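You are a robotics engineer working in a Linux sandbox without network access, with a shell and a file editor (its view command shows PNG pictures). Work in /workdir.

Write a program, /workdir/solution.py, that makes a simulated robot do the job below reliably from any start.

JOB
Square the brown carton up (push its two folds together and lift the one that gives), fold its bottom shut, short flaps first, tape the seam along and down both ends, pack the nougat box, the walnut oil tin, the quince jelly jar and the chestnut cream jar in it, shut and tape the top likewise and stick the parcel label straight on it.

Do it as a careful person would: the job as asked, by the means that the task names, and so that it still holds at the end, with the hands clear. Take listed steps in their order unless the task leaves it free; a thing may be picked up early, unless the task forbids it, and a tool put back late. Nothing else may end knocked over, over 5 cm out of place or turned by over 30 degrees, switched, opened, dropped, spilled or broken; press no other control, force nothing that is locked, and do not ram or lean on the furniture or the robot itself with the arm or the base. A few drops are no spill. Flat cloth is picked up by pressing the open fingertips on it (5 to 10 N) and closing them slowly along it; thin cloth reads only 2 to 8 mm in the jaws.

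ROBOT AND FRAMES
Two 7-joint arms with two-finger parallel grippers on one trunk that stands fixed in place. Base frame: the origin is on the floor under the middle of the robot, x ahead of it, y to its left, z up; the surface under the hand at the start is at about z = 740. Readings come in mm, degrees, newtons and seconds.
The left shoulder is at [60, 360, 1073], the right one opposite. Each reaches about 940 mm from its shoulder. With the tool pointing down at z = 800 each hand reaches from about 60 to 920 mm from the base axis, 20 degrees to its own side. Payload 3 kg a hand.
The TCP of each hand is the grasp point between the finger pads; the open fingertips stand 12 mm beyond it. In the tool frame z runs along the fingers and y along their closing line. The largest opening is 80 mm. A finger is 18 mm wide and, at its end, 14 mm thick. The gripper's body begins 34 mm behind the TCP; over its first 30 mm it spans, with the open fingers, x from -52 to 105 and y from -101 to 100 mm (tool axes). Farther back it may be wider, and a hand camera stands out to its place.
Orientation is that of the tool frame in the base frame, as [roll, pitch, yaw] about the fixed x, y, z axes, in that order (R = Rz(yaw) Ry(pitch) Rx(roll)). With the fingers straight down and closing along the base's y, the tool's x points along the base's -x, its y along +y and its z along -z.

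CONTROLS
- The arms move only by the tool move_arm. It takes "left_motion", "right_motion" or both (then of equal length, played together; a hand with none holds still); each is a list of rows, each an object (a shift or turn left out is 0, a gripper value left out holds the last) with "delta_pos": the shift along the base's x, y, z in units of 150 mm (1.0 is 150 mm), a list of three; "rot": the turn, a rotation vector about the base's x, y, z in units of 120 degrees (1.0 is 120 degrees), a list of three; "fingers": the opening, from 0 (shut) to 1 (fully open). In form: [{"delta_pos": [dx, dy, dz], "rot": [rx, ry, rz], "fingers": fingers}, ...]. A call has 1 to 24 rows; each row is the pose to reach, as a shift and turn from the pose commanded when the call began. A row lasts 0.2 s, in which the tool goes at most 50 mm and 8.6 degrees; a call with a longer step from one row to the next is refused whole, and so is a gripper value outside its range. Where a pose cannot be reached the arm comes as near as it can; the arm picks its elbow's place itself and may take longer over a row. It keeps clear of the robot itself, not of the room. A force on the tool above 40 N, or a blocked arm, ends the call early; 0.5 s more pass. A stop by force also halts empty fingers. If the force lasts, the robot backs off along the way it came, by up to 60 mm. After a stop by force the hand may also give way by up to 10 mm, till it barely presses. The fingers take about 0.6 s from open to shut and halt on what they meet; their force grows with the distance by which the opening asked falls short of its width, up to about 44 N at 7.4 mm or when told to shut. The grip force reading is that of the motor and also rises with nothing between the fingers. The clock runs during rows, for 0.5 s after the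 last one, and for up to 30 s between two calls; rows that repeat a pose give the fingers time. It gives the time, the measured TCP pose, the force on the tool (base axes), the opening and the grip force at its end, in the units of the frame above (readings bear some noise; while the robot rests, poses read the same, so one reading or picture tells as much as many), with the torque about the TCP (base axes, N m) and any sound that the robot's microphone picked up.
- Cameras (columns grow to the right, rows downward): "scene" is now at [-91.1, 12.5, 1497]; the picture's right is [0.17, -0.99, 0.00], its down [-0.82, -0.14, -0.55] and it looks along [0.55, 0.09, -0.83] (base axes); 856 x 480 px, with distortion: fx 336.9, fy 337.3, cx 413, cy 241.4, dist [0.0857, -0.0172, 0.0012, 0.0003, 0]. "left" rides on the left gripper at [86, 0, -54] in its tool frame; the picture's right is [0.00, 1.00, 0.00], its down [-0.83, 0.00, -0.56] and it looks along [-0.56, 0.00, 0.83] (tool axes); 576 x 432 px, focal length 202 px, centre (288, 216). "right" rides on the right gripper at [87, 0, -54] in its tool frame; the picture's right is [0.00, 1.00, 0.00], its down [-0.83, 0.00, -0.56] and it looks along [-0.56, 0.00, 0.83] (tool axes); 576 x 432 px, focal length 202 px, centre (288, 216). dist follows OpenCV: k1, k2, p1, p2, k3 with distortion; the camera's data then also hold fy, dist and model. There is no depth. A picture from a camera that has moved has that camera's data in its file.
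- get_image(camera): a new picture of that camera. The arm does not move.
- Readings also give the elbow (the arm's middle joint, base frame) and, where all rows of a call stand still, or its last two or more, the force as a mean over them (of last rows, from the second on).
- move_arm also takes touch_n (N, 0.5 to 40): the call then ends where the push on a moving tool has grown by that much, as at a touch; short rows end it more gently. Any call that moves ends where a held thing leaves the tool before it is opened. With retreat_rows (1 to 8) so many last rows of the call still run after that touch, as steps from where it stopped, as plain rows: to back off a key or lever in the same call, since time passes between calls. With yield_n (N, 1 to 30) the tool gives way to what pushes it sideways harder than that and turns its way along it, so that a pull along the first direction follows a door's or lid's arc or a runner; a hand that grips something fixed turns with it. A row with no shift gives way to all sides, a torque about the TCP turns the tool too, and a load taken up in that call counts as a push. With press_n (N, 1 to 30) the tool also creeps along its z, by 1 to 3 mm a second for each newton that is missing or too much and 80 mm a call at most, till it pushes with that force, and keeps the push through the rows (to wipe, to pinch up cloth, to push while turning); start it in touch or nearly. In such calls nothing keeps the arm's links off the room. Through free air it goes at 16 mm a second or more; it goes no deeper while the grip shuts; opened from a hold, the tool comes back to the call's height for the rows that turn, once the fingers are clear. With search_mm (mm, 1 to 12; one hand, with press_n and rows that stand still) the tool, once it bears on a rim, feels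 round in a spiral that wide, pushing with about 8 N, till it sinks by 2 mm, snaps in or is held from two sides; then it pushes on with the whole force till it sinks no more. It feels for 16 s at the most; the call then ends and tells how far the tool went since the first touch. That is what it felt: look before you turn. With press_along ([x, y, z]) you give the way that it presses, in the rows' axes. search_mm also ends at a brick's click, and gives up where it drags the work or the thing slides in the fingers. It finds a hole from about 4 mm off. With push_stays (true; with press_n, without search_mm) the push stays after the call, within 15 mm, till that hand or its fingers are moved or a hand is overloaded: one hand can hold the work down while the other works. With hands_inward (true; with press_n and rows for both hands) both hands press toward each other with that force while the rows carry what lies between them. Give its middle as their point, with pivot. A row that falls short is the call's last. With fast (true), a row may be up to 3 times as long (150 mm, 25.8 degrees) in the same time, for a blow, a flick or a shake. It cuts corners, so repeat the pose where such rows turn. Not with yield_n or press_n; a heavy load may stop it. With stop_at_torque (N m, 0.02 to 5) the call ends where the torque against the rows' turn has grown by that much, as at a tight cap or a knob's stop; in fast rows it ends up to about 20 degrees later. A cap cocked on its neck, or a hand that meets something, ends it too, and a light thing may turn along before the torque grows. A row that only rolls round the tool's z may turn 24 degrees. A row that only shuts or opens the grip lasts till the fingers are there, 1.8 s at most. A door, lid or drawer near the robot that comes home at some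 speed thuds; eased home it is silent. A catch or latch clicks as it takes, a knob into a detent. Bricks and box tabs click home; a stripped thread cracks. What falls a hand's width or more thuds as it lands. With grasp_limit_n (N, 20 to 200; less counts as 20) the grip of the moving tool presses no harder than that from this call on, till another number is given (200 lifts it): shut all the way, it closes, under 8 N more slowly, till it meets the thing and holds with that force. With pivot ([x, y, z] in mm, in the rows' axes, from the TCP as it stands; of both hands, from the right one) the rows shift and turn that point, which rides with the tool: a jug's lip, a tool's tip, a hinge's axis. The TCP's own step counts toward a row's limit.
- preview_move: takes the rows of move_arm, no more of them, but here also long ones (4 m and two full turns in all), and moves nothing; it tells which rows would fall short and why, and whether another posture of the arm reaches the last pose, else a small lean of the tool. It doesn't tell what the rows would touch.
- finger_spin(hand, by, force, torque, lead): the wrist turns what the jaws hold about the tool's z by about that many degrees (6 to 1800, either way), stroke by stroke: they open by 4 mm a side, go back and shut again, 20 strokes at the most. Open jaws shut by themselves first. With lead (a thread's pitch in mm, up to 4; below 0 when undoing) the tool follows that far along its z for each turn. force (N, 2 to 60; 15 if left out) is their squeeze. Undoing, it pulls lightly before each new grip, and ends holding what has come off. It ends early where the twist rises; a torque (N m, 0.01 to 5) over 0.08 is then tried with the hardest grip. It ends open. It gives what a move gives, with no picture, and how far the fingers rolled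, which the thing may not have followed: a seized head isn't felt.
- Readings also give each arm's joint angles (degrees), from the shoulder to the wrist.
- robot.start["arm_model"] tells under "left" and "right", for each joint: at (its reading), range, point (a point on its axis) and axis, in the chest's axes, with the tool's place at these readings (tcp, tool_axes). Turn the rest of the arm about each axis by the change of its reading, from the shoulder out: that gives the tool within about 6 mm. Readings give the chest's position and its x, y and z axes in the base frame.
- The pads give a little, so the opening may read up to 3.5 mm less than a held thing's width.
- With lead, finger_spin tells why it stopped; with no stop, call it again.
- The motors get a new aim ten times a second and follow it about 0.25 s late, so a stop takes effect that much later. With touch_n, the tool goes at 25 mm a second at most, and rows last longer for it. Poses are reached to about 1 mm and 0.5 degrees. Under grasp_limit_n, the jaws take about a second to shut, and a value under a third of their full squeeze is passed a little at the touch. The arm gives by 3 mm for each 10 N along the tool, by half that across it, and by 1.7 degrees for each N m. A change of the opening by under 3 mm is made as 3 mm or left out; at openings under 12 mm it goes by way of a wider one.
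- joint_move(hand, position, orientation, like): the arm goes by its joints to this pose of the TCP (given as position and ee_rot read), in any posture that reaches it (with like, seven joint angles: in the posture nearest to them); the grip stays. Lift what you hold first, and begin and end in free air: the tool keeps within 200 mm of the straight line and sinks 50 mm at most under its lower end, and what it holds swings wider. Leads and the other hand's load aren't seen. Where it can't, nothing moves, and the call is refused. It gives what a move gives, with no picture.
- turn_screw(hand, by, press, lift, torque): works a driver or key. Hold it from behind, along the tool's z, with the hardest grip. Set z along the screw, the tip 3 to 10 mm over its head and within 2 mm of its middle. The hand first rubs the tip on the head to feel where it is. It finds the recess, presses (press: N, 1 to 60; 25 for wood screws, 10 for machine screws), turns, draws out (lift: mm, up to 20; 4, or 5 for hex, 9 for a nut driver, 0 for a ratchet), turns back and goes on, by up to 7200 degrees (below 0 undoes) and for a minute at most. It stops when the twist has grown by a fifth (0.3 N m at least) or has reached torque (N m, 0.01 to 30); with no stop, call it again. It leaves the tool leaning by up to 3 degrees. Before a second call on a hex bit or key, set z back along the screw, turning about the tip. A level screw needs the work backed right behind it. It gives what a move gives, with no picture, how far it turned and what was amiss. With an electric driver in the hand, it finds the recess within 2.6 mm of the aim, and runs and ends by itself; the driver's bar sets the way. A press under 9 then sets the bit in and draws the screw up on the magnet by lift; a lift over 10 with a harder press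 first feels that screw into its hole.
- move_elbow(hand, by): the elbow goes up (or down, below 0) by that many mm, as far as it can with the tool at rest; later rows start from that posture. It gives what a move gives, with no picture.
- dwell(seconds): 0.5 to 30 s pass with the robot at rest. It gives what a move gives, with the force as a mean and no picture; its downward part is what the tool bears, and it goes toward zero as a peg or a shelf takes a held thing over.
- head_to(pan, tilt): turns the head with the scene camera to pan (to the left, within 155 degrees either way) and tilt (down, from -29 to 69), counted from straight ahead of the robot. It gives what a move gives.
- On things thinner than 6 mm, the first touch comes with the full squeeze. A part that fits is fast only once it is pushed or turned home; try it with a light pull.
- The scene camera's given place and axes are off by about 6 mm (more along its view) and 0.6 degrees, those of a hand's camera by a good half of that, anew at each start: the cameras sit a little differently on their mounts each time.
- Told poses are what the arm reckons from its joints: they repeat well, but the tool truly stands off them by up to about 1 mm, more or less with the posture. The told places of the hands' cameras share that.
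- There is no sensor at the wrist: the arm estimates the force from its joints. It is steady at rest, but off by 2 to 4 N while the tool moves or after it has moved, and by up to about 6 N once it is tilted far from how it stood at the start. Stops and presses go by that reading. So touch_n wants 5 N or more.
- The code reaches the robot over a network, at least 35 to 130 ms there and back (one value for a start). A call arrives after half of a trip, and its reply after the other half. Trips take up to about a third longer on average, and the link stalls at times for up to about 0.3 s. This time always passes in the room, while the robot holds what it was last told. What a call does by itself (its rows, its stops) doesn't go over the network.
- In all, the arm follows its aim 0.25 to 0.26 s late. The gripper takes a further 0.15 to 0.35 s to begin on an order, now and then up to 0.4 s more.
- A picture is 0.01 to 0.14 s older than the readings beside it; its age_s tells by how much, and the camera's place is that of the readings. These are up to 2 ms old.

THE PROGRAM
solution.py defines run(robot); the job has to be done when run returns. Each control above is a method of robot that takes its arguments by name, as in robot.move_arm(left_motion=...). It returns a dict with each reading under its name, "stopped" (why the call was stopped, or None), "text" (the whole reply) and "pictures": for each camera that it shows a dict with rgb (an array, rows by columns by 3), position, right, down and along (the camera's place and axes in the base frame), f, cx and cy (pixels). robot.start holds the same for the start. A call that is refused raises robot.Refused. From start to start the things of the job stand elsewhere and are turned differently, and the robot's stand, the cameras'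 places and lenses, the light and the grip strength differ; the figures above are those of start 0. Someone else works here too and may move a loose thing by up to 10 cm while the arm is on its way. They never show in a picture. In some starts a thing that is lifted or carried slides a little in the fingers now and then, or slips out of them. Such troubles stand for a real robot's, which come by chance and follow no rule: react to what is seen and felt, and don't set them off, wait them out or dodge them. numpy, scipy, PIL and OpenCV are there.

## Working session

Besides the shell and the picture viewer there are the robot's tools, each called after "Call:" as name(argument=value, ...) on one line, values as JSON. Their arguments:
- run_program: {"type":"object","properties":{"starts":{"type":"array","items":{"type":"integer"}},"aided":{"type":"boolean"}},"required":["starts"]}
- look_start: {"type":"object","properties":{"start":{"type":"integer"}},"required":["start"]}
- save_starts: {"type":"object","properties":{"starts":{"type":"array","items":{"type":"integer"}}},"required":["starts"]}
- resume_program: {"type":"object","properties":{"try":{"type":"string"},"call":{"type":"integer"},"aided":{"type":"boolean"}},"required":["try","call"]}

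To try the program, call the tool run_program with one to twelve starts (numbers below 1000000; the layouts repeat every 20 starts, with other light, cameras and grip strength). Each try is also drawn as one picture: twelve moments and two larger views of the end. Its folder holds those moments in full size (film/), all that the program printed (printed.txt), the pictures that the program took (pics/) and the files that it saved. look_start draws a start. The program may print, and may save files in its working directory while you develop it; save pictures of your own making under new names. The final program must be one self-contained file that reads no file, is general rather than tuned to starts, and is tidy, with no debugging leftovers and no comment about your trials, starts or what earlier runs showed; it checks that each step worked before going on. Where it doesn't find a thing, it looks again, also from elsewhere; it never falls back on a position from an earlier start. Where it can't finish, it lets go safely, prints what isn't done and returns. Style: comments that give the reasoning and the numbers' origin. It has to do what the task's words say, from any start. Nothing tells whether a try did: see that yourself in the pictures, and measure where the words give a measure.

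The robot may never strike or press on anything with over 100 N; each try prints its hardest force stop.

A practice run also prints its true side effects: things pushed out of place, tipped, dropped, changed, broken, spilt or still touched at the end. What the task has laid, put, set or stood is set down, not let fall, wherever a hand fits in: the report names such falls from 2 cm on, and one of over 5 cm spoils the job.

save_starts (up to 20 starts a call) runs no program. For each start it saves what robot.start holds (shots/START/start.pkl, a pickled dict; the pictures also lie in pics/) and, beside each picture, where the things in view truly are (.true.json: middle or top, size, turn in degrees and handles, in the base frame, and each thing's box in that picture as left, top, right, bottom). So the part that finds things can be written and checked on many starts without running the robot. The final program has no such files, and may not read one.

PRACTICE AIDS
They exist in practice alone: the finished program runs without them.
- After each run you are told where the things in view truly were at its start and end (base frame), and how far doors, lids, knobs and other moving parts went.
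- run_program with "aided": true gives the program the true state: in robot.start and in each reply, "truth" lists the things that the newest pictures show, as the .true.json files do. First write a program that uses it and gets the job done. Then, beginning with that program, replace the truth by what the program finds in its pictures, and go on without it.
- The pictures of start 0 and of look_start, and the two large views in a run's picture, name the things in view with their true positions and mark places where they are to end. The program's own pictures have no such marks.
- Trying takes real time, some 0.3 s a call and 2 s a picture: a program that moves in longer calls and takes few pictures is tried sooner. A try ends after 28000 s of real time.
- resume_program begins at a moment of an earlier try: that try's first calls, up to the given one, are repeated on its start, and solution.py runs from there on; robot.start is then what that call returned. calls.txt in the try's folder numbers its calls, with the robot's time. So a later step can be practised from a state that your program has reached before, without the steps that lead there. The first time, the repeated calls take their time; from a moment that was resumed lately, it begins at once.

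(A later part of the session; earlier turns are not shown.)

Call:
run_program(starts=[2,5,13,17,19,1], aided=true)

```text
start 2: the program ran to its end; ended at 1783 s after 887 calls; force stops 3, the hardest at 46 N; side effects: pc oil was dropped, not set down; nougat box was let fall 5 cm into its place; walnut oil tin was let fall 11 cm into its place; picture: runs/114_start2/film.png
truly, at the start (base frame, mm): nougat box middle [454.0, 354.0, 757.0], turned 41.0 degrees; brown carton inside top [341.0, -136.0, 818.0], turned -69.0 degrees; walnut oil tin middle [437.0, 119.0, 773.0], turned 15.0 degrees; quince jelly jar middle [351.0, 124.0, 771.0], turned 138.0 degrees; chestnut cream jar middle [348.0, 247.0, 771.0], turned -177.0 degrees; parcel label middle [564.0, 139.0, 815.0], turned -75.0 degrees; leaflet middle [814.0, -179.0, 873.0], turned -87.0 degrees; label feeder middle [601.0, 149.0, 777.0], turned -75.0 degrees; brown carton back top flap middle [519.0, -228.0, 751.0], turned to 0.0 degrees (shut 90.0, open 0.0); brown carton front top flap middle [465.0, -88.0, 742.0], turned to 0.0 degrees (shut 90.0, open 0.0); brown carton back wall middle [436.0, -260.0, 751.0], turned to 178.0 degrees (shut 90.0, open 0.0); brown carton left top flap middle [449.0, -57.0, 748.0], turned to 0.0 degrees (shut 90.0, open 0.0); red tape gun middle [475.0, -437.0, 769.0], turned 16.0 degrees; brown carton left wall middle [370.0, -87.0, 748.0], turned to 2.0 degrees (shut 90.0, open 0.0); brown carton back bottom flap middle [353.0, -292.0, 751.0], turned to 0.0 degrees (shut 90.0, open 0.0); brown carton front bottom flap middle [300.0, -152.0, 742.0], turned to 0.0 degrees (shut 90.0, open 0.0)
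truly, at the end (base frame, mm): brown carton middle [424.0, -233.0, 792.0], turned 90.0 degrees; walnut oil tin middle [521.0, -141.0, 781.0], turned 0.0 degrees; quince jelly jar middle [509.0, -184.0, 778.0], turned 134.0 degrees; parcel label middle [564.0, 139.0, 815.0], turned -75.0 degrees; brown carton right top flap middle [501.0, -159.0, 842.0], turned to 86.4 degrees (shut 90.0, open 0.0); brown carton left top flap middle [502.0, -306.0, 841.0], turned to 86.7 degrees (shut 90.0, open 0.0); brown carton right wall middle [501.0, -121.0, 792.0], turned to 89.7 degrees (shut 90.0, open 0.0); brown carton left wall middle [502.0, -344.0, 792.0], turned to 89.7 degrees (shut 90.0, open 0.0); brown carton front top flap middle [452.0, -233.0, 869.0], turned to 46.3 degrees (shut 90.0, open 0.0); label feeder middle [601.0, 149.0, 777.0], turned -75.0 degrees; red tape gun middle [459.0, -733.0, 769.0], turned 167.0 degrees; brown carton back top flap middle [552.0, -232.0, 871.0], turned to 42.6 degrees (shut 90.0, open 0.0)
truly, parts that move: brown carton back top flap turns from 90 (shut) to 0 (open) degrees: 0 at the start, -93.6 to 88.5 on the way, 42.6 at the end; brown carton front top flap turns from 90 (shut) to 0 (open) degrees: 0 at the start, -92.8 to 87.2 on the way, 46.3 at the end; brown carton back wall turns from 90 (shut) to 0 (open) degrees: 178 at the start, 47.9 to 178 on the way, 90.3 at the end; brown carton left top flap turns from 90 (shut) to 0 (open) degrees: 0 at the start, -16.1 to 109.6 on the way, 86.7 at the end; brown carton left wall turns from 90 (shut) to 0 (open) degrees: 2 at the start, 2 to 132.1 on the way, 89.7 at the end; brown carton back bottom flap turns from 90 (shut) to 0 (open) degrees: 0 at the start, -5.1 to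 90.1 on the way, 90 at the end; brown carton front bottom flap turns from 90 (shut) to 0 (open) degrees: 0 at the start, -1.4 to 90.1 on the way, 90 at the end; brown carton left bottom flap turns from 90 (shut) to 0 (open) degrees: 0 at the start, 0 to 109.7 on the way, 89.7 at the end
While trying to pack the nougat box: LET GO nougat box None
While trying to pack the walnut oil tin: LET GO walnut oil tin [-151.5   13. ]
While trying to pack the quince jelly jar: stopped in row 9 (right hand): the force on the tool passed its limit at 40 N (the readings are from after the stop); the commanded pose is now the measured one
While trying to pack the quince jelly jar: stopped in row 7 (right hand): the force on the tool passed its limit at 40 N (the readings are from after the stop); the commanded pose is now the measured one
While trying to pack the quince jelly jar: stopped in row 9 (right hand): the force on the tool passed its limit at 46 N (the readings are from after the stop); the commanded pose is now the measured one

start 5: the program ran to its end; ended at 1442 s after 756 calls; force stops 0; side effects: none; picture: runs/114_start5/film.png
truly, at the start (base frame, mm): brown carton middle [389.0, -236.0, 742.0], turned -78.0 degrees; nougat box middle [380.0, 33.0, 757.0], turned 178.0 degrees; brown carton inside top [345.0, -246.0, 818.0], turned -78.0 degrees; walnut oil tin middle [429.0, -63.0, 773.0], turned 1.0 degrees; quince jelly jar middle [284.0, 11.0, 771.0], turned -72.0 degrees; chestnut cream jar middle [342.0, 148.0, 771.0], turned 40.0 degrees; parcel label middle [542.0, 18.0, 815.0], turned -68.0 degrees; brown carton back wall middle [420.0, -383.0, 751.0], turned to 178.0 degrees (shut 90.0, open 0.0); brown carton back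 top flap middle [506.0, -365.0, 751.0], turned to 0.0 degrees (shut 90.0, open 0.0); label feeder middle [577.0, 32.0, 777.0], turned -68.0 degrees; brown carton back bottom flap middle [333.0, -401.0, 751.0], turned to 0.0 degrees (shut 90.0, open 0.0); brown carton front top flap middle [475.0, -218.0, 742.0], turned to 0.0 degrees (shut 90.0, open 0.0); leaflet middle [717.0, -340.0, 873.0], turned -93.0 degrees; brown carton left wall middle [381.0, -202.0, 748.0], turned to 2.0 degrees (shut 90.0, open 0.0); brown carton left top flap middle [464.0, -184.0, 748.0], turned to 0.0 degrees (shut 90.0, open 0.0); brown carton front bottom flap middle [302.0, -255.0, 742.0], turned to 0.0 degrees (shut 90.0, open 0.0)
truly, at the end (base frame, mm): brown carton middle [385.0, -354.0, 792.0], turned 90.0 degrees; nougat box middle [435.0, -358.0, 760.0], turned 180.0 degrees; brown carton inside top [462.0, -355.0, 748.0], turned 90.0 degrees; walnut oil tin middle [289.0, -83.0, 773.0], turned 1.0 degrees; quince jelly jar middle [284.0, 11.0, 771.0], turned -72.0 degrees; chestnut cream jar middle [342.0, 148.0, 771.0], turned 40.0 degrees; parcel label middle [542.0, 18.0, 815.0], turned -68.0 degrees; brown carton left top flap middle [462.0, -465.0, 877.0], turned to 1.8 degrees (shut 90.0, open 0.0); brown carton right top flap middle [463.0, -250.0, 877.0], turned to 10.2 degrees (shut 90.0, open 0.0); brown carton left wall middle [462.0, -467.0, 792.0], turned to 89.8 degrees (shut 90.0, open 0.0); brown carton right wall middle [463.0, -243.0, 792.0], turned to 89.8 degrees (shut 90.0, open 0.0); brown carton front top flap middle [358.0, -354.0, 870.0], turned to -45.1 degrees (shut 90.0, open 0.0); label feeder middle [577.0, 32.0, 777.0], turned -68.0 degrees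; red tape gun middle [417.0, -867.0, 769.0], turned -168.0 degrees; brown carton back top flap middle [566.0, -355.0, 870.0], turned to -45.4 degrees (shut 90.0, open 0.0)
truly, parts that move: brown carton back wall turns from 90 (shut) to 0 (open) degrees: 178 at the start, 47.6 to 178 on the way, 90.2 at the end; brown carton back top flap turns from 90 (shut) to 0 (open) degrees: 0 at the start, -92.9 to 2.3 on the way, -45.4 at the end; brown carton back bottom flap turns from 90 (shut) to 0 (open) degrees: 0 at the start, -3 to 90 on the way, 90 at the end; brown carton front top flap turns from 90 (shut) to 0 (open) degrees: 0 at the start, -92 to 6.5 on the way, -45.1 at the end; brown carton left wall turns from 90 (shut) to 0 (open) degrees: 2 at the start, 2 to 132.4 on the way, 89.8 at the end; brown carton left top flap turns from 90 (shut) to 0 (open) degrees: 0 at the start, -11.2 to 62.4 on the way, 1.8 at the end; brown carton front bottom flap turns from 90 (shut) to 0 (open) degrees: 0 at the start, -1.5 to 90.2 on the way, 90 at the end; brown carton left bottom flap turns from 90 (shut) to 0 (open) degrees: 0 at the start, 0 to 109.3 on the way, 89.7 at the end
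While trying to pack the nougat box: the nougat box is hemmed in
While trying to pack the nougat box: the nougat box is hemmed in
While trying to pack the nougat box: the nougat box is hemmed in
While trying to pack the nougat box: the nougat box is hemmed in
While trying to pack the nougat box: the nougat box is hemmed in
While trying to pack the nougat box: the nougat box is hemmed in
While trying to pack the nougat box: the nougat box is hemmed in

start 13: the program ran to its end; ended at 1512 s after 782 calls; force stops 0; side effects: none; picture: runs/114_start13/film.png
truly, at the start (base frame, mm): brown carton middle [505.0, -144.0, 742.0], turned -99.0 degrees; nougat box middle [505.0, 42.0, 757.0], turned -88.0 degrees; brown carton inside top [461.0, -137.0, 818.0], turned -99.0 degrees; walnut oil tin middle [653.0, 49.0, 773.0], turned -62.0 degrees; quince jelly jar middle [424.0, 49.0, 771.0], turned -25.0 degrees; chestnut cream jar middle [472.0, 179.0, 771.0], turned -13.0 degrees; parcel label middle [598.0, 186.0, 815.0], turned -77.0 degrees; label feeder middle [635.0, 194.0, 777.0], turned -77.0 degrees; brown carton back top flap middle [569.0, -306.0, 751.0], turned to 0.0 degrees (shut 90.0, open 0.0); brown carton back wall middle [481.0, -292.0, 751.0], turned to 178.0 degrees (shut 90.0, open 0.0); brown carton front top flap middle [592.0, -158.0, 742.0], turned to 0.0 degrees (shut 90.0, open 0.0); brown carton back bottom flap middle [393.0, -278.0, 751.0], turned to 0.0 degrees (shut 90.0, open 0.0); brown carton left top flap middle [594.0, -122.0, 748.0], turned to 0.0 degrees (shut 90.0, open 0.0); brown carton left wall middle [510.0, -109.0, 748.0], turned to 2.0 degrees (shut 90.0, open 0.0); brown carton front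 bottom flap middle [417.0, -130.0, 742.0], turned to 0.0 degrees (shut 90.0, open 0.0); brown carton left bottom flap middle [426.0, -96.0, 748.0], turned to 0.0 degrees (shut 90.0, open 0.0)
truly, at the end (base frame, mm): brown carton middle [434.0, -187.0, 792.0], turned 88.0 degrees; nougat box middle [541.0, -147.0, 764.0], turned -46.0 degrees; brown carton inside top [511.0, -189.0, 748.0], turned 88.0 degrees; walnut oil tin middle [653.0, 49.0, 773.0], turned -62.0 degrees; quince jelly jar middle [565.0, 308.0, 771.0], turned -25.0 degrees; chestnut cream jar middle [472.0, 179.0, 771.0], turned -13.0 degrees; parcel label middle [598.0, 186.0, 815.0], turned -77.0 degrees; brown carton right top flap middle [514.0, -70.0, 877.0], turned to -10.0 degrees (shut 90.0, open 0.0); brown carton left top flap middle [508.0, -300.0, 877.0], turned to 0.8 degrees (shut 90.0, open 0.0); brown carton left wall middle [508.0, -300.0, 792.0], turned to 89.8 degrees (shut 90.0, open 0.0); brown carton right wall middle [514.0, -77.0, 792.0], turned to 89.8 degrees (shut 90.0, open 0.0); brown carton front top flap middle [407.0, -186.0, 870.0], turned to -45.9 degrees (shut 90.0, open 0.0); label feeder middle [635.0, 194.0, 777.0], turned -77.0 degrees; red tape gun middle [495.0, -694.0, 769.0], turned -168.0 degrees; brown carton back top flap middle [616.0, -191.0, 869.0], turned to -47.4 degrees (shut 90.0, open 0.0)
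truly, parts that move: brown carton back top flap turns from 90 (shut) to 0 (open) degrees: 0 at the start, -97.1 to 1.2 on the way, -47.4 at the end; brown carton back wall turns from 90 (shut) to 0 (open) degrees: 178 at the start, 48.2 to 178 on the way, 90.2 at the end; brown carton front top flap turns from 90 (shut) to 0 (open) degrees: 0 at the start, -93.6 to 6.6 on the way, -45.9 at the end; brown carton back bottom flap turns from 90 (shut) to 0 (open) degrees: 0 at the start, -2.1 to 90.2 on the way, 90 at the end; brown carton left top flap turns from 90 (shut) to 0 (open) degrees: 0 at the start, 0 to 1.4 on the way, 0.8 at the end; brown carton left wall turns from 90 (shut) to 0 (open) degrees: 2 at the start, 2 to 131.8 on the way, 89.8 at the end; brown carton front bottom flap turns from 90 (shut) to 0 (open) degrees: 0 at the start, -1.5 to 90.2 on the way, 90 at the end; brown carton left bottom flap turns from 90 (shut) to 0 (open) degrees: 0 at the start, 0 to 109.5 on the way, 89.7 at the end
While trying to pack the nougat box: LET GO nougat box [-157.8  -55.5]
While trying to pack the nougat box: the nougat box is hemmed in
While trying to pack the nougat box: the nougat box is hemmed in
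While trying to pack the nougat box: the nougat box is hemmed in
While trying to pack the nougat box: the nougat box is hemmed in
While trying to pack the nougat box: the nougat box is hemmed in
While trying to pack the nougat box: the nougat box is hemmed in
While trying to pack the nougat box: the nougat box is hemmed in

start 17: the program ran to its end; ended at 1780 s after 929 calls; force stops 0; side effects: walnut oil tin was let fall 5 cm into its place; picture: runs/114_start17/film.png
truly, at the start (base frame, mm): brown carton middle [525.0, -28.0, 742.0], turned -81.0 degrees; nougat box middle [374.0, 145.0, 757.0], turned -99.0 degrees; brown carton inside top [481.0, -35.0, 818.0], turned -81.0 degrees; walnut oil tin middle [482.0, 168.0, 773.0], turned 150.0 degrees; quince jelly jar middle [427.0, 378.0, 771.0], turned -137.0 degrees; chestnut cream jar middle [539.0, 259.0, 771.0], turned 123.0 degrees; parcel label middle [653.0, 197.0, 815.0], turned -96.0 degrees; brown carton back top flap middle [637.0, -161.0, 751.0], turned to 0.0 degrees (shut 90.0, open 0.0); leaflet middle [793.0, -116.0, 873.0], turned -88.0 degrees; brown carton back wall middle [550.0, -176.0, 751.0], turned to 178.0 degrees (shut 90.0, open 0.0); brown carton back bottom flap middle [462.0, -190.0, 751.0], turned to 0.0 degrees (shut 90.0, open 0.0); brown carton front top flap middle [613.0, -13.0, 742.0], turned to 0.0 degrees (shut 90.0, open 0.0); brown carton left top flap middle [604.0, 21.0, 748.0], turned to 0.0 degrees (shut 90.0, open 0.0); brown carton left wall middle [520.0, 7.0, 748.0], turned to 2.0 degrees (shut 90.0, open 0.0); brown carton front bottom flap middle [438.0, -42.0, 742.0], turned to 0.0 degrees (shut 90.0, open 0.0); brown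 carton left bottom flap middle [436.0, -7.0, 748.0], turned to 0.0 degrees (shut 90.0, open 0.0)
truly, at the end (base frame, mm): brown carton middle [423.0, -237.0, 792.0], turned 90.0 degrees; walnut oil tin middle [545.0, -238.0, 777.0], turned 180.0 degrees; parcel label middle [653.0, 197.0, 815.0], turned -96.0 degrees; brown carton left top flap middle [500.0, -311.0, 841.0], turned to 86.8 degrees (shut 90.0, open 0.0); brown carton right top flap middle [501.0, -164.0, 842.0], turned to 86.4 degrees (shut 90.0, open 0.0); brown carton left wall middle [499.0, -349.0, 792.0], turned to 89.7 degrees (shut 90.0, open 0.0); brown carton right wall middle [501.0, -126.0, 792.0], turned to 89.7 degrees (shut 90.0, open 0.0); red tape gun middle [460.0, -699.0, 769.0], turned 168.0 degrees; brown carton front top flap middle [451.0, -237.0, 869.0], turned to 46.7 degrees (shut 90.0, open 0.0); brown carton back top flap middle [552.0, -238.0, 872.0], turned to 40.6 degrees (shut 90.0, open 0.0); brown carton left bottom flap middle [500.0, -311.0, 745.0], turned to 89.7 degrees (shut 90.0, open 0.0)
truly, parts that move: brown carton back top flap turns from 90 (shut) to 0 (open) degrees: 0 at the start, -98.5 to 89.1 on the way, 40.6 at the end; brown carton back wall turns from 90 (shut) to 0 (open) degrees: 178 at the start, 48.1 to 178 on the way, 90.3 at the end; brown carton back bottom flap turns from 90 (shut) to 0 (open) degrees: 0 at the start, -2.3 to 90 on the way, 90 at the end; brown carton front top flap turns from 90 (shut) to 0 (open) degrees: 0 at the start, -94 to 88 on the way, 46.7 at the end; brown carton left top flap turns from 90 (shut) to 0 (open) degrees: 0 at the start, -14.7 to 109.7 on the way, 86.8 at the end; brown carton left wall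 turns from 90 (shut) to 0 (open) degrees: 2 at the start, 2 to 131.9 on the way, 89.7 at the end; brown carton front bottom flap turns from 90 (shut) to 0 (open) degrees: 0 at the start, -1.5 to 90 on the way, 90 at the end; brown carton left bottom flap turns from 90 (shut) to 0 (open) degrees: 0 at the start, -0.1 to 110.5 on the way, 89.7 at the end
While working with the tape gun: stopped in row 5 (right hand): the held thing left the tool; the commanded pose is now the measured one
While trying to pack the nougat box: stopped in row 24 (right hand): the held thing left the tool; the commanded pose is now the measured one
While trying to pack the walnut oil tin: LET GO walnut oil tin None

start 19: the program ran to its end; ended at 1508 s after 783 calls; force stops 1, the hardest at 43 N; side effects: none; picture: runs/114_start19/film.png
truly, at the start (base frame, mm): brown carton middle [682.0, -180.0, 742.0], turned -85.0 degrees; nougat box middle [628.0, 192.0, 757.0], turned -124.0 degrees; brown carton inside top [638.0, -184.0, 818.0], turned -85.0 degrees; walnut oil tin middle [710.0, -11.0, 773.0], turned 135.0 degrees; quince jelly jar middle [561.0, 6.0, 771.0], turned -175.0 degrees; chestnut cream jar middle [623.0, 78.0, 771.0], turned 85.0 degrees; parcel label middle [737.0, 149.0, 815.0], turned -97.0 degrees; brown carton front bottom flap middle [594.0, -188.0, 742.0], turned to 0.0 degrees (shut 90.0, open 0.0); brown carton left bottom flap middle [594.0, -152.0, 748.0], turned to 0.0 degrees (shut 90.0, open 0.0); brown carton back bottom flap middle [607.0, -337.0, 751.0], turned to 0.0 degrees (shut 90.0, open 0.0); label feeder middle [774.0, 144.0, 777.0], turned -97.0 degrees; brown carton left wall middle [679.0, -145.0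, 748.0], turned to 2.0 degrees (shut 90.0, open 0.0); brown carton back wall middle [696.0, -329.0, 751.0], turned to 178.0 degrees (shut 90.0, open 0.0); brown carton left top flap middle [764.0, -137.0, 748.0], turned to 0.0 degrees (shut 90.0, open 0.0); brown carton front top flap middle [771.0, -172.0, 742.0], turned to 0.0 degrees (shut 90.0, open 0.0); brown carton back top flap middle [784.0, -321.0, 751.0], turned to 0.0 degrees (shut 90.0, open 0.0)
truly, at the end (base frame, mm): brown carton middle [529.0, -266.0, 792.0], turned 90.0 degrees; nougat box middle [628.0, 192.0, 757.0], turned -124.0 degrees; walnut oil tin middle [672.0, 291.0, 773.0], turned 137.0 degrees; quince jelly jar middle [564.0, 267.0, 771.0], turned -174.0 degrees; chestnut cream jar middle [605.0, 357.0, 771.0], turned 85.0 degrees; parcel label middle [737.0, 149.0, 815.0], turned -97.0 degrees; brown carton right top flap middle [607.0, -155.0, 877.0], turned to -0.2 degrees (shut 90.0, open 0.0); brown carton left top flap middle [606.0, -363.0, 874.0], turned to 23.9 degrees (shut 90.0, open 0.0); brown carton left wall middle [606.0, -378.0, 792.0], turned to 89.8 degrees (shut 90.0, open 0.0); brown carton right wall middle [607.0, -155.0, 792.0], turned to 89.8 degrees (shut 90.0, open 0.0); brown carton front top flap middle [505.0, -266.0, 872.0], turned to -39.8 degrees (shut 90.0, open 0.0); red tape gun middle [647.0, -726.0, 769.0], turned -167.0 degrees; brown carton back top flap middle [689.0, -267.0, 881.0], turned to -9.2 degrees (shut 90.0, open 0.0); label feeder middle [774.0, 144.0, 777.0], turned -97.0 degrees
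truly, parts that move: brown carton front bottom flap turns from 90 (shut) to 0 (open) degrees: 0 at the start, -1.4 to 90 on the way, 90 at the end; brown carton left bottom flap turns from 90 (shut) to 0 (open) degrees: 0 at the start, 0 to 109.5 on the way, 89.8 at the end; brown carton back bottom flap turns from 90 (shut) to 0 (open) degrees: 0 at the start, -2 to 90.1 on the way, 90.1 at the end; brown carton left wall turns from 90 (shut) to 0 (open) degrees: 2 at the start, 2 to 132.1 on the way, 89.8 at the end; brown carton back wall turns from 90 (shut) to 0 (open) degrees: 178 at the start, 47.9 to 178 on the way, 90.2 at the end; brown carton left top flap turns from 90 (shut) to 0 (open) degrees: 0 at the start, -15.2 to 66.7 on the way, 23.9 at the end; brown carton front top flap turns from 90 (shut) to 0 (open) degrees: 0 at the start, -81.3 to 6.6 on the way, -39.8 at the end; brown carton back top flap turns from 90 (shut) to 0 (open) degrees: 0 at the start, -24.8 to 2.4 on the way, -9.2 at the end
While trying to bend the flaps: stopped in row 3 (left hand): the force on the tool passed its limit at 43 N (the readings are from after the stop); the commanded pose is now the measured one
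While trying to bend the flaps: neither arm finds a way
While trying to bend the flaps: neither arm finds a way
While trying to bend the flaps: neither arm finds a way

start 1: the program ran to its end; ended at 1777 s after 963 calls; force stops 1, the hardest at 40 N; side effects: pc chestnut was dropped, not set down; nougat box was let fall 5 cm into its place; chestnut cream jar was let fall 6 cm into its place; picture: runs/114_start1/film.png
truly, at the start (base frame, mm): brown carton middle [409.0, -202.0, 742.0], turned -98.0 degrees; nougat box middle [369.0, 122.0, 757.0], turned 90.0 degrees; brown carton inside top [365.0, -196.0, 818.0], turned -98.0 degrees; walnut oil tin middle [412.0, -15.0, 773.0], turned 83.0 degrees; quince jelly jar middle [268.0, 227.0, 771.0], turned 79.0 degrees; chestnut cream jar middle [279.0, 25.0, 771.0], turned -78.0 degrees; parcel label middle [446.0, 129.0, 815.0], turned -78.0 degrees; leaflet middle [663.0, -262.0, 873.0], turned -104.0 degrees; label feeder middle [484.0, 137.0, 777.0], turned -78.0 degrees; brown carton back top flap middle [477.0, -363.0, 751.0], turned to 0.0 degrees (shut 90.0, open 0.0); brown carton front top flap middle [497.0, -215.0, 742.0], turned to 0.0 degrees (shut 90.0, open 0.0); brown carton back wall middle [389.0, -351.0, 751.0], turned to 178.0 degrees (shut 90.0, open 0.0); brown carton left top flap middle [498.0, -179.0, 748.0], turned to 0.0 degrees (shut 90.0, open 0.0); brown carton left wall middle [414.0, -168.0, 748.0], turned to 2.0 degrees (shut 90.0, open 0.0); red tape gun middle [401.0, -617.0, 769.0], turned 13.0 degrees; brown carton back bottom flap middle [301.0, -338.0, 751.0], turned to 0.0 degrees (shut 90.0, open 0.0)
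truly, at the end (base frame, mm): brown carton middle [317.0, -190.0, 792.0], turned 96.0 degrees; nougat box middle [361.0, -186.0, 760.0], turned 6.0 degrees; walnut oil tin middle [433.0, -183.0, 796.0], turned 6.0 degrees; quince jelly jar middle [375.0, -136.0, 778.0], turned 92.0 degrees; chestnut cream jar middle [425.0, -100.0, 773.0], turned -72.0 degrees; parcel label middle [446.0, 129.0, 815.0], turned -78.0 degrees; brown carton right top flap middle [385.0, -102.0, 861.0], turned to 55.9 degrees (shut 90.0, open 0.0); brown carton left top flap middle [401.0, -261.0, 860.0], turned to 56.3 degrees (shut 90.0, open 0.0); label feeder middle [484.0, 137.0, 777.0], turned -78.0 degrees; brown carton right wall middle [382.0, -70.0, 792.0], turned to 89.8 degrees (shut 90.0, open 0.0); brown carton left wall middle [405.0, -293.0, 792.0], turned to 89.8 degrees (shut 90.0, open 0.0); brown carton back top flap middle [484.0, -172.0, 878.0], turned to -22.7 degrees (shut 90.0, open 0.0); brown carton front top flap middle [312.0, -190.0, 881.0], turned to -7.8 degrees (shut 90.0, open 0.0); brown carton right bottom flap middle [386.0, -108.0, 745.0], turned to 89.7 degrees (shut 90.0, open 0.0); brown carton left bottom flap middle [401.0, -255.0, 745.0], turned to 89.7 degrees (shut 90.0, open 0.0)
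truly, parts that move: brown carton back top flap turns from 90 (shut) to 0 (open) degrees: 0 at the start, -99.2 to 8.7 on the way, -22.7 at the end; brown carton front top flap turns from 90 (shut) to 0 (open) degrees: 0 at the start, -92.4 to 10.9 on the way, -7.8 at the end; brown carton back wall turns from 90 (shut) to 0 (open) degrees: 178 at the start, 48.1 to 178 on the way, 90.2 at the end; brown carton left top flap turns from 90 (shut) to 0 (open) degrees: 0 at the start, -21.3 to 110.1 on the way, 56.3 at the end; brown carton left wall turns from 90 (shut) to 0 (open) degrees: 2 at the start, 2 to 131.9 on the way, 89.8 at the end; brown carton back bottom flap turns from 90 (shut) to 0 (open) degrees: 0 at the start, -9.4 to 90.3 on the way, 90 at the end; brown carton right wall turns from 90 (shut) to 0 (open) degrees: 2 at the start, 2 to 131.9 on the way, 89.8 at the end; brown carton front bottom flap turns from 90 (shut) to 0 (open) degrees: 0 at the start, -1.5 to 90.3 on the way, 90 at the end
While trying to square the carton up: stopped in row 3 (left hand): the force on the tool passed its limit at 40 N (the readings are from after the stop); the commanded pose is now the measured one
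While trying to pack the nougat box: LET GO nougat box None
While trying to pack the chestnut cream jar: LET GO chestnut cream jar [-162.    27.4]
While trying to draw the carton back: neither arm finds a way
While trying to fold the long flaps: the left arm has no posture for this step
While trying to fold the long flaps: the left arm has no posture for this step
While trying to fold the long flaps: the left arm has no posture for this step
```

```bash
cd /workdir && ls runs | tail -8 && wc -l src/*.py && ls runs/114_start5 && grep -n -i -E "inside|check|spot|hemmed|packed" runs/114_start5/log.txt | cut -c1-220 | head -60
```

```text
113_start155
113_start159
114_start1
114_start13
114_start17
114_start19
114_start2
114_start5
   480 src/a_motion.py
   234 src/b_sight.py
   373 src/c_things.py
  1163 src/d_job.py
    13 src/e_run.py
  2263 total
calls.txt
ck_1.pkl
ck_2.pkl
ck_3.pkl
ck_4.pkl
ck_5.pkl
film
film.png
log.txt
pics
printed.txt
solution.py
views.pkl
5:  spot leaflet [ 666.1 -300.7 -119.6] 0.33 0.08 ERR [-50.9  39.3] -26.6
8:  spot leaflet [ 322.8 -661.2  -70.1] 0.45 0.05 ERR [-394.2 -321.2] 22.9
11:  spot leaflet [ 729.  -181.7  -93.2] 0.36 0.19 ERR [ 12.  158.3] -0.2
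14:  spot leaflet [ 709.9 -339.2  -92.5] 0.47 0.64 ERR [-7.1  0.8] 0.5
15:  spot label feeder [559.   29.5 -68.9] 0.49 0.65 ERR [-6.6  2.2] -0.9
16:  spot tape gun [ 429.5 -590.1   25.9] 0.62 0.73 ERR [ 2.5 -3.1] 0.9
17:  spot nougat box [373.8  34.4 177.7] 0.8 0.6 ERR [-6.2  1.4] -0.3
18:  spot walnut oil tin [419.4 -58.9 345.8] 0.48 0.33 ERR [-9.6  4.1] -15.2
19:  spot quince jelly jar [266.7  17.9  -0.1] 0.72 0.58 ERR [-17.3   6.9] 0
20:  spot chestnut cream jar [336.3 150.8   0.1] 0.7 0.51 ERR [-5.7  2.8] 0
33:  spot leaflet [ 717.5 -340.3  -92.9] 0.37 0.9 ERR [ 0.5 -0.3] 0.1
34:  spot label feeder [565.9  27.1 -68.3] 0.61 0.92 ERR [ 0.4 -0.2] -0.3
35:  spot tape gun [ 427.3 -586.9   25.5] 0.69 0.87 ERR [0.3 0.1] 0.5
36:  spot nougat box [380.   32.3  -2.2] 0.78 0.91 ERR [-0.  -0.7] -0.2
37:  spot walnut oil tin [429.6 -62.8   1.3] 0.6 0.63 ERR [0.6 0.2] 0.3
38:  spot quince jelly jar [285.   10.7   0.2] 0.76 0.76 ERR [ 1.  -0.3] 0
39:  spot chestnut cream jar [341.2 145.7  -0.6] 0.73 0.85 ERR [-0.8 -2.3] 0
45:  spot walnut oil tin [430.2 -63.3   1.5] 0.7 0.76 ERR [ 1.2 -0.3] 0.5
51:  spot walnut oil tin [289.5 -82.3   0. ] 0.66 0.78 ERR [0.5 0.7] -1.0
53:  spot tape gun [ 426.9 -586.1   26.5] 0.72 0.78 ERR [-0.1  0.9] 1.5
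56:  spot tape gun [ 426.3 -587.1   25.2] 0.59 0.9 ERR [-0.7 -0.1] 0.2
58:  spot tape gun [ 346.3 -477.1  -84. ] 0.07 0.0 ERR [-73.7 392.9] 81.0
59:  spot tape gun [ 420.9 -871.3 -164.9] 0.73 1.0 ERR [ 0.9 -1.3] 0.1
66:  check leaflet [ 717.7 -340.7  -92.8] 0.36 0.73 ERR [ 0.7 -0.7] 0.2
67:  check label feeder [566.   26.9 -68.3] 0.61 1.0 ERR [ 0.5 -0.4] -0.3
68:  check tape gun [ 419.7 -870.2 -165.9] 0.7 0.86 ERR [-0.3 -0.2] -0.9
69:  check nougat box [380.4  31.9 177.6] 0.77 0.98 ERR [ 0.4 -1.1] -0.4
70:  check walnut oil tin [289.7 -83.1   1.2] 0.66 0.9 ERR [ 0.7 -0.1] 0.2
71:  check quince jelly jar [285.1  10.1  -0.1] 0.76 0.69 ERR [ 1.1 -0.9] 0
72:  check chestnut cream jar [342.1 145.4   0.1] 0.85 1.0 ERR [ 0.1 -2.6] 0
82:  check leaflet [ 716.8 -340.3  -92.9] 0.3 0.51 ERR [-0.2 -0.3] 0.1
83:  check label feeder [565.8  27.  -68.3] 0.63 0.99 ERR [ 0.3 -0.4] -0.3
84:  check tape gun [ 419.8 -869.7 -166.1] 0.7 0.83 ERR [-0.2  0.3] -1.1
85:  check nougat box [380.   31.9  -2.1] 0.79 0.97 ERR [-0.  -1.1] -0.1
86:  check walnut oil tin [289.4 -82.9   0.9] 0.66 0.86 ERR [0.4 0.1] -0.1
87:  check quince jelly jar [284.7  10.1   0.5] 0.77 0.7 ERR [ 0.7 -0.9] 0
88:  check chestnut cream jar [341.6 145.6   0.1] 0.85 0.99 ERR [-0.4 -2.4] 0
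99:  check leaflet [ 717.  -339.8  -92.9] 0.23 0.43 ERR [-0.   0.2] 0.1
100:  check label feeder [566.2  27.3 -68.4] 0.65 1.0 ERR [ 0.7 -0. ] -0.4
101:  check tape gun [ 419.6 -869.2 -166.2] 0.73 0.87 ERR [-0.4  0.8] -1.2
102:  check nougat box [380.2  32.6 177.3] 0.83 0.96 ERR [ 0.2 -0.4] -0.7
103:  check walnut oil tin [289.2 -82.1   1.2] 0.65 0.85 ERR [0.2 0.9] 0.2
104:  check quince jelly jar [284.7  10.8   0.2] 0.78 0.69 ERR [ 0.7 -0.2] 0
105:  check chestnut cream jar [342.  146.6  -0.2] 0.85 1.0 ERR [-0.  -1.4] 0
115:  check leaflet [ 717.  -340.2  -93. ] 0.26 0.46 ERR [ 0.  -0.2] -0.0
116:  check label feeder [566.3  27.1 -68.5] 0.57 1.0 ERR [ 0.8 -0.2] -0.5
117:  check tape gun [ 419.8 -869.5 -166.3] 0.78 0.82 ERR [-0.2  0.5] -1.3
118:  check nougat box [380.3  32.6 177.4] 0.82 0.89 ERR [ 0.3 -0.4] -0.6
119:  check walnut oil tin [289.1 -81.7 181.1] 0.66 0.89 ERR [0.1 1.3] 0.1
120:  check quince jelly jar [285.   10.6  -0.6] 0.8 0.62 ERR [ 1.  -0.4] 0
121:  check chestnut cream jar [342.2 146.2  -0.2] 0.85 0.95 ERR [ 0.2 -1.8] 0
134:  check leaflet [ 716.9 -340.2  -92.9] 0.22 0.46 ERR [-0.1 -0.2] 0.1
135:  check label feeder [565.8  27.  -68.6] 0.59 1.0 ERR [ 0.3 -0.3] -0.6
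136:  check tape gun [ 419.5 -869.8 -166.4] 0.74 0.82 ERR [-0.5  0.2] -1.4
137:  check nougat box [379.9  32.6 177.3] 0.79 0.86 ERR [-0.1 -0.4] -0.7
138:  check walnut oil tin [288.5 -82.  181.3] 0.66 0.87 ERR [-0.5  1. ] 0.3
139:  check quince jelly jar [284.4  10.8   0.2] 0.8 0.62 ERR [ 0.4 -0.2] 0
140:  check chestnut cream jar [341.8 146.2  -0.3] 0.86 0.98 ERR [-0.2 -1.8] 0
152:  check leaflet [ 717.  -340.5  -93.2] 0.31 0.47 ERR [-0.  -0.5] -0.2
153:  check label feeder [565.6  27.  -68.5] 0.65 1.0 ERR [ 0.1 -0.4] -0.5
```

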